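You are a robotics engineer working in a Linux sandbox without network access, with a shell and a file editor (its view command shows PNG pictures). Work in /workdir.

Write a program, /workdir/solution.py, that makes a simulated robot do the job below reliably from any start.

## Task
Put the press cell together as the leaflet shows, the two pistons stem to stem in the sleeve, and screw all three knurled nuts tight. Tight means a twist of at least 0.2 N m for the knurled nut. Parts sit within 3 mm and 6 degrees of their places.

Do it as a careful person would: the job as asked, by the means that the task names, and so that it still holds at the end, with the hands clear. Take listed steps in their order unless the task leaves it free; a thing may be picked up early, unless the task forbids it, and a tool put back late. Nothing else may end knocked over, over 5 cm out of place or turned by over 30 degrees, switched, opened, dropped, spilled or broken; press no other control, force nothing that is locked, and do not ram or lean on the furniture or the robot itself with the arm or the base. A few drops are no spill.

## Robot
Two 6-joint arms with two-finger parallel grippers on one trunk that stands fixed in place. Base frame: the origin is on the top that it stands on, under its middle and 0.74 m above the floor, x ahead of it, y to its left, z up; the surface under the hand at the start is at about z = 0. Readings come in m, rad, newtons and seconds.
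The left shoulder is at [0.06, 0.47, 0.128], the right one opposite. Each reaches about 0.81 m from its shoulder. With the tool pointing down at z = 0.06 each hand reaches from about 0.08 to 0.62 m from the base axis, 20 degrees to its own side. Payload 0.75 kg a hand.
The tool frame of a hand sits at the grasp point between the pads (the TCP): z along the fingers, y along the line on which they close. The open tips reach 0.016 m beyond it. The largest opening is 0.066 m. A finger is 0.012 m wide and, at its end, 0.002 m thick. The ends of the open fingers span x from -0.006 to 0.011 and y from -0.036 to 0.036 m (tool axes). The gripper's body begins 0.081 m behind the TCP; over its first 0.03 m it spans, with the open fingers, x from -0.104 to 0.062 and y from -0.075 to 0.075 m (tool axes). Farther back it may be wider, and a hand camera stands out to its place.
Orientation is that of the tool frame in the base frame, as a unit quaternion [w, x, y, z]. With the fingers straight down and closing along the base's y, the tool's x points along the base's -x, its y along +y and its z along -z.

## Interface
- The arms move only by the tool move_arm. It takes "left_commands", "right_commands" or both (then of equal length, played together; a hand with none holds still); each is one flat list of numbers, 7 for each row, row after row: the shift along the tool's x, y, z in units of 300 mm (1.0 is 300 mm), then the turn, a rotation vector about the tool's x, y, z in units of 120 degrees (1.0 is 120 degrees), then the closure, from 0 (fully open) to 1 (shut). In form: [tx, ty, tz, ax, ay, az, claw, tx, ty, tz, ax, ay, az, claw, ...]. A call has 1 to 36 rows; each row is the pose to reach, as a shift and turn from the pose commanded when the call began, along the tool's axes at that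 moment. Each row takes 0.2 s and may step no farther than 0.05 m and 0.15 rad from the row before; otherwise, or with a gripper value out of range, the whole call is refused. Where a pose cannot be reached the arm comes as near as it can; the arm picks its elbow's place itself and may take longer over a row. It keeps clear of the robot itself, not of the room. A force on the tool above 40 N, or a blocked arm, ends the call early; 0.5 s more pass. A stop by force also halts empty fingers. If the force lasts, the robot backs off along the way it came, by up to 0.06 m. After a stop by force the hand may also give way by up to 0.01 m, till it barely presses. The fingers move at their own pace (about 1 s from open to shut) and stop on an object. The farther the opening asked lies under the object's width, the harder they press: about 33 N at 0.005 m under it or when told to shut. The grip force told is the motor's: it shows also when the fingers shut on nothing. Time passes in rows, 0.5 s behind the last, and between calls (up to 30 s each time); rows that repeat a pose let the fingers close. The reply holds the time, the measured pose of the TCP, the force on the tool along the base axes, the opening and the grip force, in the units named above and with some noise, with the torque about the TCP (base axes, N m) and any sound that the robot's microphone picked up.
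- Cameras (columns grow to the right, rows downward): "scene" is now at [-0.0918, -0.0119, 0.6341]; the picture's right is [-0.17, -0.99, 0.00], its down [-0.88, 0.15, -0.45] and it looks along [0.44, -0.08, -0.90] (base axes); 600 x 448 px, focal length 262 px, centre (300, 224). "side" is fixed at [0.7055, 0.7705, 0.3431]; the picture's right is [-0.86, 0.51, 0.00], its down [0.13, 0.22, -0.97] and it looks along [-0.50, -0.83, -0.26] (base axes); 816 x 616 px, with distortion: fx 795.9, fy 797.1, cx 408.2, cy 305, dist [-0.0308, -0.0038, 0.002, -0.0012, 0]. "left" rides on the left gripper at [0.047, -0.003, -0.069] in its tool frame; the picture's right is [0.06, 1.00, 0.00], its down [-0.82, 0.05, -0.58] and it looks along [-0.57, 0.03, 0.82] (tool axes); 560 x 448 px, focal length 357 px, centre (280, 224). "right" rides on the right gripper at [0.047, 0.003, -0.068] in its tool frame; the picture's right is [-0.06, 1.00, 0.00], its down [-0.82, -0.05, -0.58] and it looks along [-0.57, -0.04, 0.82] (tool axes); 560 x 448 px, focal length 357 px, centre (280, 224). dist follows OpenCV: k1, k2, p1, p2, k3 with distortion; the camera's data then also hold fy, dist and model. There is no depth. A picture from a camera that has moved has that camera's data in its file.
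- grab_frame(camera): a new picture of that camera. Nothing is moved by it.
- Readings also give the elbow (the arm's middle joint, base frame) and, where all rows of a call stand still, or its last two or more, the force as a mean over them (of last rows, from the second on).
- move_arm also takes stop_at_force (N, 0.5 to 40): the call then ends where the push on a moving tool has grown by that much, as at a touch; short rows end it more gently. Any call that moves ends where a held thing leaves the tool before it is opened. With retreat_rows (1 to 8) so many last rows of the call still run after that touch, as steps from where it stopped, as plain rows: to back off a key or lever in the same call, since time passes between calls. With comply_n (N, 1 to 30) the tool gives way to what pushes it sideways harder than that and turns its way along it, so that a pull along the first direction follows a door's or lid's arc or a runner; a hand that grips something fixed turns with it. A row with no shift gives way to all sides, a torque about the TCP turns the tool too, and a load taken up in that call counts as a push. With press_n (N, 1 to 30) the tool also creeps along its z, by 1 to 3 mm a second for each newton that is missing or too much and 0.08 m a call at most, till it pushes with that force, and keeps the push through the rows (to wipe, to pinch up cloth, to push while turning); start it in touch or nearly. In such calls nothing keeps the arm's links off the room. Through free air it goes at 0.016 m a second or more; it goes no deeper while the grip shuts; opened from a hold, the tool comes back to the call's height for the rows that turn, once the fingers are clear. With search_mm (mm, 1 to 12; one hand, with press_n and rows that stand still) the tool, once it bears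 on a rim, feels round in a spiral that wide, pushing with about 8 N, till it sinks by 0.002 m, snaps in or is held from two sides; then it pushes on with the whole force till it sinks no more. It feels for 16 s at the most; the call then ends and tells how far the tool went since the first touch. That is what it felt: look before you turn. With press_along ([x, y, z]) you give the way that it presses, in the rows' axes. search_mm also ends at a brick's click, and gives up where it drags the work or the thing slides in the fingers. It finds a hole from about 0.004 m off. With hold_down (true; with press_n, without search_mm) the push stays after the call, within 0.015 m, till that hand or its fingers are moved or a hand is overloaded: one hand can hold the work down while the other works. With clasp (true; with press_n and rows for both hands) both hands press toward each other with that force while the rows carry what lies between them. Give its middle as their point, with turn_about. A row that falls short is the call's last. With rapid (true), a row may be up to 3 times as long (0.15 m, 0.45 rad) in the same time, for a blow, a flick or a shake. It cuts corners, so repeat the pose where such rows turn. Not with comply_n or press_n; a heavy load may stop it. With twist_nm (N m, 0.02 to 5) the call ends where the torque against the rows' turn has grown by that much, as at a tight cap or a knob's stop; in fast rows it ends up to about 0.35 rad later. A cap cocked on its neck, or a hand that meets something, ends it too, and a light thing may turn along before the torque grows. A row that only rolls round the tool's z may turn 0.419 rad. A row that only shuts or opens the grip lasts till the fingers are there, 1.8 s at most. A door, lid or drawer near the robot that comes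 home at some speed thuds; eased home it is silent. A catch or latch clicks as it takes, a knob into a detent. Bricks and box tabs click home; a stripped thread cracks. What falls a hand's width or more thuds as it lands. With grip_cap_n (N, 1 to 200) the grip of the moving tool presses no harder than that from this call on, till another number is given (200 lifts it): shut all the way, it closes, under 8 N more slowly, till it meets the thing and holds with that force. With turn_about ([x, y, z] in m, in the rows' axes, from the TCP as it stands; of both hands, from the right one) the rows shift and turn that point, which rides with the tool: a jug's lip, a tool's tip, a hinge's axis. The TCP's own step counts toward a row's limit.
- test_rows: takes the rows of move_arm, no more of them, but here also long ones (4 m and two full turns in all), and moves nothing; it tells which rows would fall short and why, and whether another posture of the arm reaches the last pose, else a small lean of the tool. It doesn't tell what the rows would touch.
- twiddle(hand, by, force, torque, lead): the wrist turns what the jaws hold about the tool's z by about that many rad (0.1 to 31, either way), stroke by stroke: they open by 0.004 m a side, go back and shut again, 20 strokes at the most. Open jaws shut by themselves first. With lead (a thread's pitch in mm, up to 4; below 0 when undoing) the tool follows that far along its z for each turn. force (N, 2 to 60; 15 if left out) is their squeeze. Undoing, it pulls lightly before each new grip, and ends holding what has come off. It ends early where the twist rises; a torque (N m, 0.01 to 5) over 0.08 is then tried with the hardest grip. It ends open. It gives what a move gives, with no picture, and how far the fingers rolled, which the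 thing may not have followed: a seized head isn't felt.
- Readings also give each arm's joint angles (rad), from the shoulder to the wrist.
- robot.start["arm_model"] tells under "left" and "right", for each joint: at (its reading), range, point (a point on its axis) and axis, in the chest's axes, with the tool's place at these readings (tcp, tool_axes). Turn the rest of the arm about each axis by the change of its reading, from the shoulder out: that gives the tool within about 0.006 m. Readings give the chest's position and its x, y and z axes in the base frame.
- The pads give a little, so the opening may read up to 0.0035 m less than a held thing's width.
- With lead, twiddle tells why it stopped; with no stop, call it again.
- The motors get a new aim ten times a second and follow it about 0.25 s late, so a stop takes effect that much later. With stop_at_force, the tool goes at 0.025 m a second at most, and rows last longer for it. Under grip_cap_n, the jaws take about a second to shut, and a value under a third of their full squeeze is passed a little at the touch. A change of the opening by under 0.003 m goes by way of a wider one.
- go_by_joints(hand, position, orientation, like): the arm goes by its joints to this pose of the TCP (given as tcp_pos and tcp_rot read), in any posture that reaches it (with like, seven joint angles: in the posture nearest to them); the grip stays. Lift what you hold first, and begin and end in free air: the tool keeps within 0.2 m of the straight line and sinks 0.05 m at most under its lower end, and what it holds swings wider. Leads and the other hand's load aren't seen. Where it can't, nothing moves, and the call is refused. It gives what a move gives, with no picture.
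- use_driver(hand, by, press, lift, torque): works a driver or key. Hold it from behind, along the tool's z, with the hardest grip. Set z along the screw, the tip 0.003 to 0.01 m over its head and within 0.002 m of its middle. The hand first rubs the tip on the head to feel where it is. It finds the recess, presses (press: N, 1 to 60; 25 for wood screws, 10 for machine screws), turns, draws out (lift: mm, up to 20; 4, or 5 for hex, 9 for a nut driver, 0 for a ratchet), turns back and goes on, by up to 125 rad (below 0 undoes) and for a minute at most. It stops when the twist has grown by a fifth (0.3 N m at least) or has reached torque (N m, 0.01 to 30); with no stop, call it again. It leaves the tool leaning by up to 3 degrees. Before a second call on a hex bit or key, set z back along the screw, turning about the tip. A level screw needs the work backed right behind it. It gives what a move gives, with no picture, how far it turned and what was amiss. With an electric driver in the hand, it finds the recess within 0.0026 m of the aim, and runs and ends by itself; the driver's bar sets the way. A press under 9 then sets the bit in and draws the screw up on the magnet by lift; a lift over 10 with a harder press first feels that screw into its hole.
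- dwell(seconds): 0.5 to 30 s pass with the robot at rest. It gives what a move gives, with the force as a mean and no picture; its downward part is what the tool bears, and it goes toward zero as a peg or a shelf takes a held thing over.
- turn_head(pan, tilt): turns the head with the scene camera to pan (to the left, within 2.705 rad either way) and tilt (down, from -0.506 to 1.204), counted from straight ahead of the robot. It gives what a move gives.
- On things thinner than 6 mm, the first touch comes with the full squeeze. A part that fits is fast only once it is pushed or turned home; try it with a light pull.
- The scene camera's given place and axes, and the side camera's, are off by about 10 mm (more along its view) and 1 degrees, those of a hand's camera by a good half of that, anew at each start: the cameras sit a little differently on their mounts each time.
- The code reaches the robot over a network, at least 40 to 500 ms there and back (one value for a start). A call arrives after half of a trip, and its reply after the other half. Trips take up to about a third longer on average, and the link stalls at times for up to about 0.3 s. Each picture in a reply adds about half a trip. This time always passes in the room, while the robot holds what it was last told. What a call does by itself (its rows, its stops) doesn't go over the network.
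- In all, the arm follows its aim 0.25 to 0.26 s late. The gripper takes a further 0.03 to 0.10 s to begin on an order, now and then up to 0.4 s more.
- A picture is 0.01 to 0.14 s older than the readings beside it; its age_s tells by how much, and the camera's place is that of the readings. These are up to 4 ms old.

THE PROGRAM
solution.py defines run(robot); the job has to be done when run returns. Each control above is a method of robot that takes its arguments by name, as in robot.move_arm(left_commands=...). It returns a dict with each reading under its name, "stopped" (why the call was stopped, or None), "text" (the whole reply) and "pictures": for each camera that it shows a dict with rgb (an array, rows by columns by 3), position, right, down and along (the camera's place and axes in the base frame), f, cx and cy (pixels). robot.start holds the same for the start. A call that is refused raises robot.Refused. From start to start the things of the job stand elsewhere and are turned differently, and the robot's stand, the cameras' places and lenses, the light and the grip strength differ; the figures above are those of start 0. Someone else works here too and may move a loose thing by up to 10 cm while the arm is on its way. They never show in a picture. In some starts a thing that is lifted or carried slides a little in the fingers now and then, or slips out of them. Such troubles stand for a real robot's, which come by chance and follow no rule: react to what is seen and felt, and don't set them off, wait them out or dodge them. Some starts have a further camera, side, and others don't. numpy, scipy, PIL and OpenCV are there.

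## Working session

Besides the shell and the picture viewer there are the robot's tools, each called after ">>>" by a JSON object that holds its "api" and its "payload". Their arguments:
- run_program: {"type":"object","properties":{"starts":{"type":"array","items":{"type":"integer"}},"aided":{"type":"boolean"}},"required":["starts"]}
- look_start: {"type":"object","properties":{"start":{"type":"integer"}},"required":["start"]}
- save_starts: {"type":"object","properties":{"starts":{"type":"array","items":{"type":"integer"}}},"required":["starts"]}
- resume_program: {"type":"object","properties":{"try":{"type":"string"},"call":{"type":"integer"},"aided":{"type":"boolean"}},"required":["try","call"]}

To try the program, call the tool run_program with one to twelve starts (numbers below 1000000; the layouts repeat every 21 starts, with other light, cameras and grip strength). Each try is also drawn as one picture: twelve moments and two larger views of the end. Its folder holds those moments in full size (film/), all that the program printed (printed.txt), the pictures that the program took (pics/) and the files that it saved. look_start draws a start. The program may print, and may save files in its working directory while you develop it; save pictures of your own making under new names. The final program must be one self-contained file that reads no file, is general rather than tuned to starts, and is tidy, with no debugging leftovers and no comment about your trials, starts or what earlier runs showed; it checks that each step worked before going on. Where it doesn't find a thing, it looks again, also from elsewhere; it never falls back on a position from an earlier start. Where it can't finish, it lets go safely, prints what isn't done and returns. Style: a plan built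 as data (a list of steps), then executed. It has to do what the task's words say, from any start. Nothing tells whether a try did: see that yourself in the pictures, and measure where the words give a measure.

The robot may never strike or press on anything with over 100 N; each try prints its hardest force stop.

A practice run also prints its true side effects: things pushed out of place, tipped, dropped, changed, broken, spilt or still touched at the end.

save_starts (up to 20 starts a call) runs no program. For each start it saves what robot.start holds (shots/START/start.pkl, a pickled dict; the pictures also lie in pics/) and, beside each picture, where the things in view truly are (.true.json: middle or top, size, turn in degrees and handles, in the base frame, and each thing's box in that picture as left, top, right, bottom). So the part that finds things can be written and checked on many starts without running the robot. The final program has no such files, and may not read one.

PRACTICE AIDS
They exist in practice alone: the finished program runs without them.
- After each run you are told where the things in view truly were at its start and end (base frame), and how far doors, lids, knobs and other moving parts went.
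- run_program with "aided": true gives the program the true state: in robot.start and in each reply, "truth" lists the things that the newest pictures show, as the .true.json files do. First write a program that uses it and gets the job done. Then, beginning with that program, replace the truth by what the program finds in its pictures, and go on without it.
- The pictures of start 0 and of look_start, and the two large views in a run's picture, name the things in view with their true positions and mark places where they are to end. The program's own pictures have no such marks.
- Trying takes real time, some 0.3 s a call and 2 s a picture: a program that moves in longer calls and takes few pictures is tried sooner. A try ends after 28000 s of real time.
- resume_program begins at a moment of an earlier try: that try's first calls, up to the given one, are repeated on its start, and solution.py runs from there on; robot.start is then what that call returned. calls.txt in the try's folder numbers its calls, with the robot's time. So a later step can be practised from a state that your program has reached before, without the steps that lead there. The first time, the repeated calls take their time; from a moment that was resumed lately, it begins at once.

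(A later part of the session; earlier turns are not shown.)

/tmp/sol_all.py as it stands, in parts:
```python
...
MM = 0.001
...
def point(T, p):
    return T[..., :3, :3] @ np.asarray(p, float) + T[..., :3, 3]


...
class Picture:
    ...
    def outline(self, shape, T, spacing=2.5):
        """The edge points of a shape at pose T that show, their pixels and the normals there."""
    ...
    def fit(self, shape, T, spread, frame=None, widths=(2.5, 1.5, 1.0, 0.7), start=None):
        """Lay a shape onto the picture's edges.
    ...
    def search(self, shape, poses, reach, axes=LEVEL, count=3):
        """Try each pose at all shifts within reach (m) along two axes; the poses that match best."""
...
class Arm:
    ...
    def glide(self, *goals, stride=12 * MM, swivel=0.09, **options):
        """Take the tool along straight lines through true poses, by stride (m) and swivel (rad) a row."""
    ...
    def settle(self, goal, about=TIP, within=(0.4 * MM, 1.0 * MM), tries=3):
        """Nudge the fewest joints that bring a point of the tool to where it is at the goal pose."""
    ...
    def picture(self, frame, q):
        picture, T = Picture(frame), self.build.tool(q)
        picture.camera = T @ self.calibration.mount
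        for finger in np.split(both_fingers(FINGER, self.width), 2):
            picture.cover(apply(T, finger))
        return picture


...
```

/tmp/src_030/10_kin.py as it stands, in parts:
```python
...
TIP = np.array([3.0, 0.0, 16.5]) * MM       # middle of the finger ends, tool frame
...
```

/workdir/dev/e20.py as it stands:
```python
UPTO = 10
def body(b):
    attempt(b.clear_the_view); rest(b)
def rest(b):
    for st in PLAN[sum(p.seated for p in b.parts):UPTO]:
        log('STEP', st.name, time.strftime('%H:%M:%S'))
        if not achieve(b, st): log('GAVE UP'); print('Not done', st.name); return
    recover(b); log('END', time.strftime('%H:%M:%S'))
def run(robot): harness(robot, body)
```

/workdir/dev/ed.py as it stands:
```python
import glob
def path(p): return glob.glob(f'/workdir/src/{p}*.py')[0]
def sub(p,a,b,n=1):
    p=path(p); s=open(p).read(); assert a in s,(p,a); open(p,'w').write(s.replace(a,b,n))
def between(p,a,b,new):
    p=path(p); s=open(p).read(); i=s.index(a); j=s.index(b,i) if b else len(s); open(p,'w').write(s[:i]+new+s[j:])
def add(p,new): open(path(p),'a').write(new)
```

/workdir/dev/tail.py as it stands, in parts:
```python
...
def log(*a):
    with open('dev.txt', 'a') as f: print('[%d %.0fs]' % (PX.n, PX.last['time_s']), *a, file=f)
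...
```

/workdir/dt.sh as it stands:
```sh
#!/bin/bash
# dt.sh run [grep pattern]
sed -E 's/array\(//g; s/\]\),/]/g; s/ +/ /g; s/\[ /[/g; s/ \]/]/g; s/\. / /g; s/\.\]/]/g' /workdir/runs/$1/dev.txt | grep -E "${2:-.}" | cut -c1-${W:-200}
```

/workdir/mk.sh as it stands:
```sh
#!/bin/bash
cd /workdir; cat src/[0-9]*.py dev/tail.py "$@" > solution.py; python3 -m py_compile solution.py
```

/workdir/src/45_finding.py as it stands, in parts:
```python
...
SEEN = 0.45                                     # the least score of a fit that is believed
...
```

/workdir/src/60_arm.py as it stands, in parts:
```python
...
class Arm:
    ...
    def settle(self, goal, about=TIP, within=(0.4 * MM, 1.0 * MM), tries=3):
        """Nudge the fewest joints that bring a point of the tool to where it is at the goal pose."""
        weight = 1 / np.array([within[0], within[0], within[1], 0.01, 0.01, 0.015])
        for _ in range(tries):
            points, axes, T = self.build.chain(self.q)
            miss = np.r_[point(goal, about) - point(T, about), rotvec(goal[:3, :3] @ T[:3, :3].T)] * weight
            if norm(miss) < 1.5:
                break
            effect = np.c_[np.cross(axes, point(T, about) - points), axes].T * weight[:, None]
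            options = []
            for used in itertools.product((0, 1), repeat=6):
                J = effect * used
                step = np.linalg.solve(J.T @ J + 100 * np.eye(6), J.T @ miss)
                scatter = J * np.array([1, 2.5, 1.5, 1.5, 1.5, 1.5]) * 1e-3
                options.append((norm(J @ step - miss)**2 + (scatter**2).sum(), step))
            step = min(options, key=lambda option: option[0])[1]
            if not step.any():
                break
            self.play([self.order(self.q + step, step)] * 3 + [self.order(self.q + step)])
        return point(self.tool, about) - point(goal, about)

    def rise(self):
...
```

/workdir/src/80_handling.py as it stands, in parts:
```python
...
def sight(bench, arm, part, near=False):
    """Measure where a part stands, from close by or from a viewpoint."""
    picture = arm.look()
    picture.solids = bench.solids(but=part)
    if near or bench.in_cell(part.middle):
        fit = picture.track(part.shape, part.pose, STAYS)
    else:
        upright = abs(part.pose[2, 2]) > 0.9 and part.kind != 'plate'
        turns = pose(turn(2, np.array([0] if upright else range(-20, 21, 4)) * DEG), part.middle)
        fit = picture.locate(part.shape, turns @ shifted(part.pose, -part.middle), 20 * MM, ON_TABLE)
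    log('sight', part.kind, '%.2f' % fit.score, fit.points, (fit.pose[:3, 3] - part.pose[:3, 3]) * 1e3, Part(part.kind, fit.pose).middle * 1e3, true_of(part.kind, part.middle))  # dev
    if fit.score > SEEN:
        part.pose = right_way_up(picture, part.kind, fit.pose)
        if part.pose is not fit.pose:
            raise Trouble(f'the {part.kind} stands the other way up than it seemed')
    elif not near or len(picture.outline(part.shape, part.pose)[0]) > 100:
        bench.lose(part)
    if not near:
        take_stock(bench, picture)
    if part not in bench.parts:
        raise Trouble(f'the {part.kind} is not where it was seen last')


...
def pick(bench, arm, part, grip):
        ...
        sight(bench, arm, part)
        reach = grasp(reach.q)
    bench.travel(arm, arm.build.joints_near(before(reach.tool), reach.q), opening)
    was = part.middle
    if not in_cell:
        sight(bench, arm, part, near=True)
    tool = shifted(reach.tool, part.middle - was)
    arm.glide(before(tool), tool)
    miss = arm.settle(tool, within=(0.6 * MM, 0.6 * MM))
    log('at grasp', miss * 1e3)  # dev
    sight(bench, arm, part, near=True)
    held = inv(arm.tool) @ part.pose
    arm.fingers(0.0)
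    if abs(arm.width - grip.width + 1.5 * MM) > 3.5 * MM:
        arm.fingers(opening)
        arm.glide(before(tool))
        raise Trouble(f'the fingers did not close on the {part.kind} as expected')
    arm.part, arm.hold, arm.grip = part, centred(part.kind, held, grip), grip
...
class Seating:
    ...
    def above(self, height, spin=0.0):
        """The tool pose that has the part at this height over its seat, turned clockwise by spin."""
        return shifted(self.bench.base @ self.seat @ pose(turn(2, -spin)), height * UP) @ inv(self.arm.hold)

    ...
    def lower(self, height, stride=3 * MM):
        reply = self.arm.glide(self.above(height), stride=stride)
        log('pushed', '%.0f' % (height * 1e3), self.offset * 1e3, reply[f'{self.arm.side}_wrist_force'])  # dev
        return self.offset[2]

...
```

```bash
cd /workdir && W=170 ./dt.sh 030_start16 . | grep -B7 -A6 "did not close"; cat > /tmp/s.py <<'E'
import re,glob,numpy as np,collections
D=collections.defaultdict(list)
for f in glob.glob('/workdir/runs/0[23][067]_*/dev.txt'):
    k=0
    for l in open(f):
        if ' leg ' in l: k=0
        m=re.search(r'sight (\w+) (\S+) (\d+)',l)
        if m: D[m[1],k].append((float(m[2]),int(m[3]))); k+=1
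for k in sorted(D):
    a=np.array(D[k]); print(k,len(a),'score',np.sort(a[:,0])[:5],np.median(a[:,0]),'pts',np.sort(a[:,1])[:3],np.median(a[:,1]))
E
python3 /tmp/s.py
```

```text
[440 930s] seated? nut 0.55 57 free 0.62 [-0.7 -1.3 0.2 1.6 -2.8 -0] ([182., -152., 123] 0, 87.0) ([197., -111., 62] 0, 161.0)
[440 930s] STEP nut 3 screwed tight 05:30:55
[440 930s] leg nut [543.4 -368.9 8.9] right grip 0 0 cost 2.5 19.5 0.0 None
[442 938s] sight nut 0.78 50 [0.1 0.2 -0.1] [543.5 -368.7 8.8] ([549., -366., 9] 0, -49.0)
[444 941s] sight nut 0.06 62 [0.4 -0.5 0.1] [543.9 -369.2 8.9] ([499., -396., 9] 0, -51.0)
[446 945s] at grasp [-0.2 -0.3 -0.6]
[447 945s] sight nut 0.13 89 [-2.5 3.4 0.1] [541 -365.3 8.8] ([499., -396., 9] 0, -51.0)
[450 951s] TROUBLE the fingers did not close on the nut as expected ['carry_out', 'pick']
[453 956s] cell in overview 0.82 [-0.1 -0.9 0 -0 0 0.4]
[453 956s] leg nut [543.5 -368.7 8.8] right grip 0 0 cost 6.5 19.5 0.0 None
[455 962s] sight nut 0.10 55 [-18.8 20.4 -0.1] [524.7 -348.3 8.7] ([499., -396., 9] 0, -51.0)
[455 962s] found nut [492.7 -398.6 9.1] tilt 0 nut1:0.72/25 ([499., -396., 9] 0, -51.0)
[455 962s] TROUBLE the nut is not where it was seen last ['carry_out', 'pick', 'sight']
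[458 968s] cell in overview 0.82 [-0.2 -0.9 -0 -0 0 0.1]
('cup', 0) 68 score [0.07 0.58 0.6  0.6  0.6 ] 0.73 pts [80. 83. 99.] 140.0
('cup', 1) 66 score [0.   0.   0.01 0.14 0.58] 0.7 pts [  0.   0. 114.] 155.5
('cup', 2) 64 score [0.   0.   0.59 0.63 0.64] 0.81 pts [  0.   0. 156.] 227.5
('jacket', 0) 28 score [0.66 0.68 0.74 0.74 0.75] 0.79 pts [126. 134. 142.] 212.0
('jacket', 1) 28 score [0.73 0.74 0.74 0.75 0.77] 0.825 pts [179. 184. 189.] 209.5
('jacket', 2) 28 score [0.73 0.73 0.75 0.75 0.76] 0.8 pts [197. 202. 242.] 300.5
('nut', 0) 99 score [0.1  0.68 0.69 0.7  0.7 ] 0.8 pts [34. 36. 44.] 56.0
('nut', 1) 98 score [0.06 0.67 0.68 0.68 0.68] 0.75 pts [33. 36. 36.] 67.0
('nut', 2) 98 score [0.13 0.47 0.51 0.52 0.52] 0.61 pts [46. 46. 51.] 98.0
('piston', 0) 93 score [0.05 0.46 0.52 0.57 0.6 ] 0.79 pts [ 84.  91. 107.] 140.0
('piston', 1) 92 score [0.48 0.53 0.53 0.56 0.59] 0.785 pts [82. 83. 89.] 153.0
('piston', 2) 92 score [0.56 0.58 0.6  0.6  0.63] 0.81 pts [92. 97. 99.] 151.0
('plate', 0) 29 score [0.68 0.7  0.75 0.75 0.76] 0.83 pts [314. 368. 372.] 432.0
('plate', 1) 29 score [0.68 0.74 0.74 0.75 0.75] 0.83 pts [193. 201. 207.] 293.0
('plate', 2) 29 score [0.05 0.62 0.68 0.71 0.72] 0.78 pts [310. 339. 342.] 405.0
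('sleeve', 0) 27 score [0.66 0.7  0.71 0.74 0.74] 0.79 pts [ 94.  95. 126.] 153.0
('sleeve', 1) 27 score [0.05 0.65 0.67 0.67 0.68] 0.75 pts [ 95. 101. 104.] 118.0
('sleeve', 2) 26 score [0.63 0.66 0.67 0.69 0.69] 0.78 pts [123. 128. 129.] 179.0
```

```bash
cd /workdir && grep -E "sight cup 0.(0|1)" runs/0[23][067]_*/dev.txt | cut -c1-170; cd dev && python3 - <<'E'
from ed import *
sub('80','''    elif not near or len(picture.outline(part.shape, part.pose)[0]) > 100:''','''    elif not near or (SEEN - fit.score) * len(picture.outline(part.shape, part.pose)[0]) > 8:''')
sub('80','''    miss = arm.settle(tool, within=(0.6 * MM, 0.6 * MM))
    log('at grasp', miss * 1e3)  # dev''','''    arm.settle(tool, within=(0.6 * MM, 0.6 * MM))
    log('at grasp', (point(arm.tool, TIP) - point(tool, TIP)) * 1e3)  # dev''')
sub('60','''        return point(self.tool, about) - point(goal, about)
''','')
sub('80','''        reply = self.arm.glide(self.above(height), stride=stride)
        log('pushed', '%.0f' % (height * 1e3), self.offset * 1e3, reply[f'{self.arm.side}_wrist_force'])  # dev''','''        self.arm.glide(self.above(height), stride=stride)
        log('pushed', '%.0f' % (height * 1e3), self.offset * 1e3, PX.last[f'{self.arm.side}_wrist_force'])  # dev''')
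E
cd ..; grep -n "settle(" src/*.py | cut -c1-120; cat src/10_kin.py src/30_room.py src/50_calib.py src/65_grips.py; cat final.sh
```

```text
runs/026_start12/dev.txt:[72 202s] sight cup 0.00 0 [0. 0. 0.] [129.1   2.    6.2] (array([128.,   1.,   6.]), 0, -180.0)
runs/026_start12/dev.txt:[76 208s] sight cup 0.00 0 [0. 0. 0.] [129.1   2.    6.2] (array([128.,   1.,   6.]), 0, -180.0)
runs/027_start11/dev.txt:[69 181s] sight cup 0.01 228 [-0.1  0.5  0.5] [205.8 -77.    6.7] (array([ 162., -149.,    6.]), 0, -8.0)
runs/027_start12/dev.txt:[66 185s] sight cup 0.00 0 [0. 0. 0.] [128.7   3.1   6. ] (array([61., 43.,  6.]), 0, -179.0)
runs/027_start12/dev.txt:[69 190s] sight cup 0.00 0 [0. 0. 0.] [128.7   3.1   6. ] (array([61., 43.,  6.]), 0, -179.0)
runs/027_start12/dev.txt:[77 212s] sight cup 0.07 147 [ 4.7 15.7 -0.3] [133.3  18.8   5.7] (array([61., 43.,  6.]), 0, -179.0)
runs/030_start17/dev.txt:[74 190s] sight cup 0.14 203 [ 0.1 -1.   0.3] [ 134.7 -360.5    7.1] (array([  79., -336.,    6.]), 0, 116.0)
src/60_arm.py:124:    def settle(self, goal, about=TIP, within=(0.4 * MM, 1.0 * MM), tries=3):
src/80_handling.py:106:    arm.settle(tool, within=(0.6 * MM, 0.6 * MM))
src/80_handling.py:152:    arm.settle(shifted(rest, -0.5 * MM * UP) @ inv(arm.hold), within=(3 * MM, 0.5 * MM), tries=2)
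src/80_handling.py:194:        self.arm.settle(self.above(self.entry + 2 * MM), point(self.arm.hold, self.nose), tries=4
src/85_screw.py:77:        arm.settle(self.above(self.height), point(arm.hold, self.nose), (0.6 * MM, 1.2 * MM), tries=2

# ---------------------------------------------------------------- the robot's build

SIDE = {'left': 1.0, 'right': -1.0}
UPPER_ARM, ELBOW_BEND, FOREARM, HAND = 0.30585, 0.19595, 0.3, 0.1997
LOW = np.array([-3.054, -1.815, 0.035, -3.054, -1.832, -3.054])
HIGH = np.array([3.054, 1.221, 3.106, 3.054, 2.199, 3.054])
WRIST_TO_TOOL = turn(1, np.pi / 2)
OPEN = 0.066
TIP = np.array([3.0, 0.0, 16.5]) * MM       # middle of the finger ends, tool frame


class Build:
    """An arm's geometry: the pose of its shoulder, and the true angles where its joints read zero."""

    def __init__(self, side, root=None, zeros=np.zeros(6)):
        self.side, self.sign, self.zeros = side, -SIDE[side], zeros
        self.root = pose(p=[0.06, 0.47 * SIDE[side], 0.128]) if root is None else root

    def chain(self, q):
        """Points on the six joint axes, the axes and the tool pose, for joint readings q (..., 6)."""
        q, s = np.moveaxis(q + self.zeros, -1, 0), self.sign
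        waist = self.root[:3, :3] @ turn(2, s * q[0])
        fore = waist @ turn(1, q[1] + q[2] - np.pi / 2)
        rolled = fore @ turn(0, s * q[3])
        R = rolled @ turn(1, q[4]) @ turn(0, s * q[5]) @ WRIST_TO_TOOL
        elbow = self.root[:3, 3] + (waist @ turn(1, q[1] + ELBOW_BEND))[..., 2] * UPPER_ARM
        wrist = elbow + fore[..., 0] * FOREARM
        shoulder = np.broadcast_to(self.root[:3, 3], elbow.shape)
        points = np.stack([shoulder, shoulder, elbow, wrist, wrist, wrist], -2)
        axes = np.stack([s * waist[..., 2], waist[..., 1], waist[..., 1],
                         s * fore[..., 0], rolled[..., 1], s * R[..., 2]], -2)
        return points, axes, pose(R, wrist + R[..., 2] * HAND)

    def tool(self, q):
        return self.chain(q)[2]

    def joints(self, T, branch):
        """Joint readings for tool poses T with the wrist bent down (branch 1) or up (-1); nan if too far."""
        T, s = inv(self.root) @ T, self.sign
        w = T[..., :3, 3] - T[..., :3, 2] * HAND
        out, far = np.hypot(w[..., 0], w[..., 1]), norm(w, axis=-1)
        with np.errstate(invalid='ignore'):
            at_root = np.arccos((UPPER_ARM**2 + far**2 - FOREARM**2) / (2 * UPPER_ARM * far))
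            at_elbow = np.arccos((UPPER_ARM**2 + FOREARM**2 - far**2) / (2 * UPPER_ARM * FOREARM))
        waist = np.arctan2(w[..., 1], w[..., 0])
        lift = np.arctan2(out, w[..., 2]) - at_root - ELBOW_BEND
        bend = np.pi - at_elbow + ELBOW_BEND
        M = turn(1, np.pi / 2 - lift - bend) @ turn(2, -waist) @ T[..., :3, :3] @ WRIST_TO_TOOL.T
        return np.stack([s * waist, lift, bend,
                         s * np.arctan2(branch * M[..., 1, 0], -branch * M[..., 2, 0]),
                         branch * np.arccos(np.clip(M[..., 0, 0], -1, 1)),
                         s * np.arctan2(branch * M[..., 0, 1], branch * M[..., 0, 2])], -1) - self.zeros

    def joints_near(self, T, q):
        """The joint readings for T that lie nearest to q."""
        steps = wrap(np.array([self.joints(T, branch) for branch in (1, -1)]) - q)
        step = steps[np.argmin(norm(steps, axis=1))]
        bend = q[4] + step[4] + self.zeros[4]
        if abs(bend) < 0.03:                # straight wrist: only the sum of the two rolls counts
            step[3:] = 0, step[4] + bend * (np.cos(step[3]) - 1), wrap(step[3] + step[5])
        return q + step

    def weight_torques(self, q):
        """The torques (N m) that the arm's own weight puts on its joints."""
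        points, axes, T = self.chain(q)
        root, elbow, wrist = points[..., 0, :], points[..., 2, :], points[..., 3, :]
        masses = [(0.8, root + 0.7 * (elbow - root), 2), (0.85, elbow + 0.62 * (wrist - elbow), 3),
                  (0.25, point(T, [0, 0, -0.13]), 5), (0.6, point(T, [-0.025, 0, -0.09]), 6)]
        return sum((np.cross(at[..., None, :] - points, -9.81 * kg * UP) * axes).sum(-1)
                   * (np.arange(6) < joints) for kg, at, joints in masses)


def joint_room(q):
    return np.nan_to_num(np.minimum(q - LOW, HIGH - q).min(-1), nan=-1.0)


def comfortable(q, room=0.1):
    """Whether postures are clear of the joints' ends, of a straight elbow and of a straight wrist."""
    return (joint_room(q) > room) & (q[..., 2] > 0.4) & (np.abs(q[..., 4]) > 0.14 + room)


def skin(sections, gap=6.0):
    """Points on a body given by rectangular sections (x0, x1, y0, y1, mm behind the finger ends)."""
    def span(a, b, length):
        return np.linspace(a, b, int(np.ceil(length / gap)) + 1)

    sections, points = np.array(sections, float), []
    for a, b in zip(sections, sections[1:]):
        for x0, x1, y0, y1, back in span(a, b, np.abs(b - a).max()):
            points += [(x, y, -back) for x in span(x0, x1, x1 - x0) for y in span(y0, y1, y1 - y0)
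                       if x in (x0, x1) or y in (y0, y1) or back == sections[0, 4]]
    return np.unique(points, axis=0) * MM + TIP * UP


FINGER = skin([(-2, 8, 0, 2, 0), (-20, 20, 5, 24.5, 50), (-27, 27, 7, 26, 66), (-20, 20, 8, 26.5, 90)], 5.0)
PALM = np.vstack([
    skin([(-17, 19, -75, 75, 91), (-17, 19, -75, 75, 115)], 7.0),                       # rail
    skin([(-32, 32, -60, 60, 108), (-32, 32, -60, 60, 115)], 8.0),                      # back plate
    skin([(-39, -24, -15, 15, 103), (-39, -24, -15, 15, 120)]),                         # motor
    skin([(-104, -39, -24, 24, 113), (-116, -39, -24, 24, 140), (-80, -39, -24, 24, 156)], 8.0),
    skin([(17, 40, -3, 3, 99), (17, 40, -3, 3, 105)]),                                  # camera stalk
    skin([(52, 56, -9, 9, 90), (39, 62, -9, 9, 100), (48, 52, -9, 9, 111)])])           # camera
HAND_BALLS = np.array([                                                                 # x, y, z, radius
    (0, -60, -87, 27), (0, 60, -87, 27), (0, -25, -87, 36), (0, 25, -87, 36), (50, 0, -84, 16),
    (-88, 0, -117, 36), (-45, 0, -110, 30), (-8, 0, -125, 36), (-8, 0, -160, 42)]) * MM
FINGER_BALLS = np.array([(3, 3, 8, 11), (2, 8, -10, 17), (0, 14, -32, 25), (0, 17, -55, 31)]) * MM


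def both_fingers(finger, width):
    one = finger + np.eye(finger.shape[1])[1] * width / 2
    return np.vstack([one, one * (1 - 2 * np.eye(finger.shape[1])[1])])


@functools.lru_cache
def hand_patches(width):
    """The hand's outline in small patches of points, with the centre and radius of each patch."""
    points = np.vstack([PALM, both_fingers(FINGER, width)])
    cell = np.unique(points // (22 * MM), axis=0, return_inverse=True)[1].ravel()
    patches = np.array([np.resize(points[cell == k], (np.bincount(cell).max(), 3)) for k in range(cell.max() + 1)])
    centres = (patches.min(1) + patches.max(1)) / 2
    return patches, centres, norm(patches - centres[:, None], axis=2).max(1)

# ---------------------------------------------------------------- obstacles and ways round them

MAST = np.array([0.0, 0.0, 0.08]), np.array([-0.165, 0.0, 0.67])
FIXTURES = [(0, 0, 0.052, 0, 0.066), (0, 0, 0.037, 0, 0.102), (-0.15, 0, 0.11, 0.59, 0.76)] + [
    (x, y, r, 0, top) for y in (-0.47, 0.47)                    # upright drums: x, y, radius, foot, top
    for x, r, top in ((0.06, 0.11, 0.008), (0.06, 0.072, 0.085), (0.06, 0.055, 0.18),
                      (-0.03, 0.055, 0.065), (-0.09, 0.06, 0.065))]
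BARRED = [(0, 0, 0.058, 0, 0.066)] + [                          # where the robot itself lets no hand go
    (x, y, r, 0, top) for y in (-0.47, 0.47)
    for x, r, top in ((0.06, 0.114, 0.1), (0.06, 0.08, 0.14), (0.06, 0.055, 0.22), (-0.05, 0.08, 0.105))]
LEAFLET_HALF_WIDTH, LEAFLET_DEPTH, LEAFLET_HEIGHT, LEAFLET_SLOPE = 0.21, 0.193, 0.265, 62 * DEG
AMPLE = 12 * MM                                                 # a gap that needs no second thought
BENT = 0.2                                                      # rad by which a wrist is safely off straight


def rod_distance(points, a, b):
    share = ((points - a) * (b - a)).sum(-1, keepdims=True) / ((b - a)**2).sum(-1, keepdims=True)
    return norm(points - a - np.clip(share, 0, 1) * (b - a), axis=-1)


def drum_distance(points, drums):
    """Distance from points (..., 3) to drums (..., 5)."""
    out = np.sqrt((points[..., 0] - drums[..., 0])**2 + (points[..., 1] - drums[..., 1])**2) - drums[..., 2]
    over = np.maximum(points[..., 2] - drums[..., 4], drums[..., 3] - points[..., 2])
    return np.sqrt(np.maximum(out, 0)**2 + np.maximum(over, 0)**2) + np.minimum(np.maximum(out, over), 0)


def leaflet_distance(points, leaflet):
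    """Distance to the leaflet's stand; its frame is at the middle of the lower edge, y to the back."""
    if leaflet is None:
        return np.full(points.shape[:-1], np.inf)
    x, y, z = np.moveaxis(apply(inv(leaflet), points), -1, 0)
    faces = np.stack([np.abs(x) - LEAFLET_HALF_WIDTH, y - LEAFLET_DEPTH,
                      np.maximum(z * np.cos(LEAFLET_SLOPE) - y * np.sin(LEAFLET_SLOPE),
                                 z - LEAFLET_HEIGHT)])
    return norm(np.maximum(faces, 0), axis=0) + np.minimum(faces.max(0), 0)


def stages(a, b):
    """The postures by which an arm goes from a to b: the wrist passes through straight on its own."""
    if a[4] * b[4] > 0 and abs(a[4]) > BENT / 2:
        return [b]
    if abs(a[4]) < BENT:
        return [np.r_[a[:4], BENT * np.sign(b[4]), a[5]], b]
    at = a + (b - a) * a[4] / (a[4] - b[4])
    return [np.r_[at[:4], BENT * np.sign(end[4]), at[5]] for end in (a, b)] + [b]


class Room:
    """What one arm has to keep clear of."""

    def __init__(self, build, drums, leaflet, leaflet_margin, other_chain):
        self.build, self.leaflet, self.leaflet_margin = build, leaflet, leaflet_margin
        self.drums = np.array(FIXTURES + drums)
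        self.wide_drums = np.array(FIXTURES + BARRED + drums)
        self.tall_drums = np.array([drum for drum in FIXTURES[:3] + drums if drum[4] > 0.06])
        points, _, T = other_chain
        self.rods = [(*MAST, 0.03), (points[0], points[2], 0.08), (points[2], points[3], 0.07),
                     (points[3], point(T, [0, 0, -0.07]), 0.13)]

    def robot_distance(self, points):
        gaps = [rod_distance(points, a, b) - r for a, b, r in self.rods]
        return np.min([*gaps, leaflet_distance(points, self.leaflet) - self.leaflet_margin], 0)

    def link_gap(self, q):
        """Least gap (m) of the links, of the hand to its own arm and of the wrist to the waist's axis."""
        points, axes, T = self.build.chain(q)
        root, elbow, wrist = (points[..., k, None, :] for k in (0, 2, 3))
        upper, fore = np.linspace(0.45, 1, 5)[:, None], np.linspace(0.14, 1, 7)[:, None]
        centres = np.concatenate([root + upper * (elbow - root), elbow + fore * (wrist - elbow)], -2)
        radii = np.r_[[0.06] * 5, [0.045] * 7]
        behind_mast = np.maximum(centres[..., 0] + 0.15, -self.build.sign * centres[..., 1])
        gaps = [self.robot_distance(centres), centres[..., 2] - 0.02, behind_mast,
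                drum_distance(centres[..., None, :], self.tall_drums).min(-1)]
        hand = apply(T, HAND_BALLS[:-2, :3])
        own = np.minimum(rod_distance(hand, root, elbow) - 0.04, rod_distance(hand, elbow, wrist) - 0.03)
        ahead = ((wrist - root)[..., 0, :] * np.cross(axes[..., 1, :], UP)).sum(-1)
        return np.min([(np.min(gaps, 0) - radii).min(-1), (own - HAND_BALLS[:-2, 3]).min(-1), ahead - 0.06], 0)

    def ball_gap(self, T, balls, floor=0.0):
        """Least gap of balls (x, y, z, radius) that ride with the tool at poses T."""
        centres = apply(T, balls[:, :3])
        gaps = [self.robot_distance(centres), centres[..., 2] - floor,
                drum_distance(centres[..., None, :], self.wide_drums).min(-1)]
        return (np.min(gaps, 0) - balls[:, 3]).min(-1)

    def hand_gap(self, T, width):
        """The gap of the hand's true outline at each pose T, up to AMPLE; the finger ends get 4 mm more."""
        patches, centres, radii = hand_patches(round(width, 3))
        grace = 4 * MM * (patches[..., 2] > 0)
        drums = self.drums[drum_distance(T[:, None, :3, 3], self.drums).min(0) < 0.17]
        centres, gaps = apply(T, centres), np.minimum(AMPLE, self.ball_gap(T, HAND_BALLS[-2:]))
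        i, j, k = np.nonzero(drum_distance(centres[..., None, :], drums) - radii[:, None] < AMPLE)
        np.minimum.at(gaps, i, (drum_distance(apply(T[i], patches[j]), drums[k, None]) + grace[j]).min(1))
        i, j = np.nonzero(np.minimum(self.robot_distance(centres), centres[..., 2]) - radii < AMPLE)
        points = apply(T[i], patches[j])
        np.minimum.at(gaps, i, (np.minimum(self.robot_distance(points), points[..., 2]) + grace[j]).min(1))
        return gaps

    def barred(self, q, width):
        """Whether the robot, which goes by its readings, would keep the hand from one of these postures."""
        patches, centres, radii = hand_patches(round(width, 3))
        T, drums = Build(self.build.side).tool(q), np.array(BARRED)
        i, j, k = np.nonzero(drum_distance(apply(T, centres)[..., None, :], drums) < radii[:, None] + 3 * MM)
        return (drum_distance(apply(T[i], patches[j]), drums[k, None]) < 3 * MM).any()

    def way(self, start, goal, balls):
        """Joint postures from start to goal whose straight connections are clear, or None."""
        def gap(q):
            return np.minimum(self.link_gap(q), self.ball_gap(self.build.tool(q), balls, floor=0.03))

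        def clear(a, b):
            stops = [a, *stages(a, b)]
            q = np.vstack([np.linspace(u, v, int(np.abs((v - u) * lever).sum() / 0.015) + 2)
                           for u, v in zip(stops, stops[1:])])
            return (gap(q) >= needed(q)).all()

        def needed(q):                      # near either end, no more room than that end has
            away = norm((q[:, None] - ends) * lever, axis=-1)
            return np.minimum(0.02, (end_gaps - 0.003 + slope * away).min(-1))

        lever = np.array([0.5, 0.5, 0.4, 0.2, 0.2, 0.1])
        ends = np.array([start, goal])
        end_gaps, slope = gap(ends), 0.25
        if clear(start, goal):
            return [start, *stages(start, goal)]
        for spread, slope in ((0.12, 0.25), (0.3, 0.25), (0.2, 0.08), (0.7, 0.08), (0.3, 0.02)):
            share = np.clip(DICE.uniform(-0.3, 1.3, (150, 1)) + DICE.normal(0, spread, (150, 6)), 0, 1)
            nodes = start + share * (goal - start) + spread * DICE.normal(
                [0, -1, -1, 0, 1, 0], [0.5, 1.5, 1.5, 0.5, 1.5, 0.5], (150, 6))
            nodes = np.vstack([ends, nodes[(gap(nodes) >= needed(nodes)) & comfortable(nodes)]])
            length = norm((nodes[:, None] - nodes) * lever, axis=-1) + 0.03
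            cost, before = np.full(length.shape, np.inf), {0: None}
            cost[0, 1:] = length[0, 1:]
            for _ in range(1200):
                i, j = np.unravel_index(np.argmin(cost + 1.5 * length[1]), cost.shape)
                so_far, cost[i, j] = cost[i, j], np.inf
                if np.isinf(so_far):
                    break
                if not clear(nodes[i], nodes[j]):
                    continue
                before[j] = i
                if j == 1:
                    route = []
                    while j:
                        route, j = stages(nodes[before[j]], nodes[j]) + route, before[j]
                    return [start, *route]
                cost[j] = so_far + length[j]
                cost[:, list(before)] = np.inf
        return None



# ---------------------------------------------------------------- where a hand truly is

class Calibration:
    """An arm's true geometry, learnt from views of the base and of its own fingers.

    The unknowns are the camera's seat on the hand (6), the joints' zeros (6) and the height and
    tilt of the arm's foot (3).
    """

    SPREAD = np.r_[np.array([5, 5, 10]) * MM, np.array([0.6] * 3 + [0.7, 0.5, 0.5, 2.5, 1.6, 1.5]) * DEG,
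                   1 * MM, 0.4 * DEG, 0.4 * DEG]
    NOISE = np.r_[[0.3 * MM] * 3, [0.1 * DEG] * 3]

    def __init__(self, side, told_mount):
        self.side, self.told_mount = side, told_mount
        self.build, self.mount = Build(side), told_mount
        self.fingers = None                     # tool pose in the camera's frame, and its weight
        self.views = []                         # joint readings, base pose in the camera's frame, weight

    def whitener(self, fit, noise):
        scatter = np.linalg.inv(fit.weight + np.eye(6)) + np.diag(np.square(noise))
        return np.linalg.cholesky(np.linalg.inv(scatter)).T

    def see_fingers(self, frames):
        """Find the open fingers, which stay dark and in place while the rest of the view changes."""
        mean = np.mean([frame['rgb'] for frame in frames], 0)
        bright = cv2.threshold((16 * np.sqrt(mean.mean(2))).astype(np.uint8), 0, 255, cv2.THRESH_OTSU)[1]
        picture, shadow = (Picture({**frames[0], 'rgb': rgb}) for rgb in (mean, np.dstack([bright] * 3)))
        tool = pose(turn(1, np.pi))
        picture.camera = shadow.camera = tool @ self.told_mount
        starts = [start for dz in range(-24, 25, 6)
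                  for start in shadow.search(FINGER_EDGES, [shifted(tool, dz * MM * UP)], 18 * MM, count=1)]
        rough = max((shadow.fit(FINGER_EDGES, tool, self.SPREAD[:6], widths=(10, 7, 4, 2.5, 1.5), start=start)
                     for start in starts), key=SCORE)
        fit = picture.fit(FINGER_EDGES, tool, self.SPREAD[:6], start=rough.pose)
        if fit.score > 0.8:
            self.fingers = inv(picture.camera) @ fit.pose, self.whitener(fit, self.NOISE / 2)
        return fit.score

    def see_base(self, q, picture, fit):
        self.views.append((q, inv(picture.camera) @ fit.pose, self.whitener(fit, self.NOISE)))

    def solve(self, base):
        """Fit the unknowns to all views; the base's pose and each view's miss in standard deviations."""
        q, seen, whiten = (np.array(column) for column in zip(*self.views))

        def unpack(x):
            x = x * np.r_[self.SPREAD, 0.05, 0.05, 1.0]
            return (Build(self.side, Build(self.side).root @ from_six(np.r_[0, 0, x[12:15], 0]), x[6:12]),
                    shifted(self.told_mount, x[:3]) @ pose(rotmat(x[3:6])),
                    shifted(base, [*x[15:17], 0]) @ pose(turn(2, x[17])))

        def misses(x):
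            build, mount, at = unpack(x)
            rows = [(whiten @ to_six(inv(build.tool(q) @ mount @ seen) @ at)[..., None]).ravel(), x]
            if self.fingers:
                rows.append(self.fingers[1] @ to_six(inv(mount @ self.fingers[0])))
            return np.concatenate(rows)

        result = least_squares(misses, np.zeros(18), loss='soft_l1', f_scale=2.0, ftol=1e-5)
        self.build, self.mount, base = unpack(result.x)
        return base, norm(result.fun[:6 * len(q)].reshape(-1, 6), axis=1)


# ---------------------------------------------------------------- ways to hold the parts

Grip = namedtuple('Grip', 'hold width cost')    # hold: the part's pose in the tool frame
Reach = namedtuple('Reach', 'cost tool q')      # a tool pose, and the arm's posture there

# Where the fingers can take a round part, in mm: the height of the end they come over, whether that
# is its upper end, how far they reach past it and the width there.
ZONES = {
    'cup': [(12, True, 7.5, 40), (0, False, 8, 40)],
    'piston': [(36, True, 15, 12), (14, True, 7.5, 30), (0, False, 11, 30), (36, True, 10.5, 12)],
    'sleeve': [(40, True, 15, 24)],
    'jacket': [(30, True, 15, 38)],
    'nut': [(18, True, 12, 25), (6, False, 10, 25)],
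}
LEANS = (0, 10, 20, 30, 40, 50, 55, 60, 65, -15, -25, -30, -35, -40)    # degrees; above 0 the camera is beneath


def leaning(lean, reach, tip=TIP):
    """The tool pose whose finger ends reach that far under the origin, pointing down and along x."""
    slant = np.sin(lean)
    at = [slant * max(5 * MM, reach / 2), 0, 5 * MM * abs(slant) - reach]
    return pose(turn(1, np.pi - lean), at) @ pose(p=-tip)


def grips_for(kind):
    if kind == 'plate':
        return [Grip(inv(pose(turn(2, way * np.pi / 2), [0, 31 * MM, 12 * MM]) @ leaning(lean * DEG, 9 * MM)),
                     22 * MM, abs(lean) / 20) for lean in (0, 20, -20, 40) for way in (1, -1)]
    deepest = max(reach for _, _, reach, _ in ZONES[kind])
    tip = TIP * UP if kind == 'nut' else TIP    # a nut goes on the wrist's own axis
    return [Grip(inv(pose(turn(1, 0 if upper else np.pi), z * MM * UP) @ leaning(lean * DEG, reach * MM, tip)),
                 width * MM, abs(lean) / 40 + (deepest - reach) / 5)
            for z, upper, reach, width in ZONES[kind] for lean in LEANS]


GRIPS = {kind: grips_for(kind) for kind in SHAPES}
STAND_OFF = pose(p=[0, 0, -55 * MM])            # from a grasp back to where the hand looks first
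GATE = 0.14                                     # a part this high is clear of the posts
SPARE = 16 * MM                                 # how much wider than a part the fingers open


def tightness(gap):
    return np.where(gap > 3 * MM, 20 * MM / np.maximum(gap, MM), np.inf)


def turnable(room, T, q, grip):
    """Whether a hand may pass through these poses and postures while it turns a nut."""
    free = comfortable(q, 0.04) & (np.abs(q[:, 5]) < 2.9) & (q[:, 2] > 0.5)
    if free.any():
        free[free] = (room.link_gap(q[free]) > 6 * MM) & (room.hand_gap(T[free], grip.width + SPARE / 2) > 2 * MM)
    return free


def sweeps(room, T, q, grip):
    """For each of a ring of tool poses round a stud, the longest stroke (rad) that passes through it."""
    breaks = ~turnable(room, T, q, grip) | ~(np.abs(q - np.roll(q, 1, 0)).max(1) < 0.5)
    arc = np.cumsum(breaks) % max(1, breaks.sum())
    return np.bincount(arc)[arc] * 2 * np.pi / len(T)


def best_reach(room, kind, at, grip, in_cell=False, near=None):
    """The best way for an arm to have a part at this pose in this grip, or None."""
    T = at @ symmetries(kind) @ inv(grip.hold)
    T = T[(T[:, 2, 2] < -0.35) & (np.abs(T[:, 2, 1]) < 0.09)]
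    if not len(T):
        return None
    if in_cell:
        path = np.array([shifted(T, up * UP) for up in np.linspace(0, GATE - lowest(kind, at), 9)])
    else:
        path = np.array([T, T @ pose(p=STAND_OFF[:3, 3] / 2), T @ STAND_OFF, shifted(T, 45 * MM * UP)])
    q = np.concatenate([room.build.joints(path, branch) for branch in (1, -1)], 1)
    path = np.concatenate([path, path], 1)
    fine = (comfortable(q, 0.06) & (np.abs(q - q[0]).max(-1) < 1.0)).all(0)
    if not fine.any():
        return None
    costs = np.zeros(fine.sum())
    if kind == 'nut' and in_cell:               # long strokes of the wrist alone are best
        strokes = np.concatenate([sweeps(room, T, ring, grip) for ring in np.split(q[0], 2)])[fine]
        costs += np.where(strokes > 0.9, 100 / strokes, np.inf) + 100 * grip.cost
    q, path = q[:, fine], path[:, fine]
    links = room.link_gap(q).min(0)
    costs += (0.3 * np.abs(q[0, :, 3]) + 0.1 * np.abs(q[0, :, 5]) + 0.25 / np.abs(q[..., 4]).min(0)
              + 0.3 / (q[..., 2].min(0) - 0.2) + np.maximum(0.03 - links, 0) / 0.01)
    if near is not None:
        costs += np.minimum(3 * np.abs(q[0] - near).max(1), 2)
    width = grip.width + (SPARE / 2 if in_cell else SPARE)
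    bounds = costs + tightness(room.hand_gap(path[0], width)) + np.where(links > 8 * MM, 0, np.inf)
    best = Reach(np.inf, None, None)
    for k in np.argsort(bounds):
        if bounds[k] >= best.cost:
            break
        cost = costs[k] + tightness(min(room.hand_gap(path[:, k], each).min() for each in (width, grip.width)))
        if cost < best.cost and not room.barred(q[:, k], width):
            best = Reach(cost, path[0, k], q[0, k])
    return best if best.tool is not None else None
#!/bin/bash
cd /workdir; cat src/[0-9]*.py | grep -v '# dev$' > solution.py; python3 -m py_compile solution.py
```

```bash
cd /workdir/dev && python3 - <<'E'
from ed import *
sub('50','''        return fit.score
''','')
E
cd .. && ./mk.sh dev/e20.py && rm -rf /tmp/src_031 && cp -r src /tmp/src_031 && df -h /workdir | tail -1
```

```text
/dev/vda        252G  4.2G   77G   6% /
```

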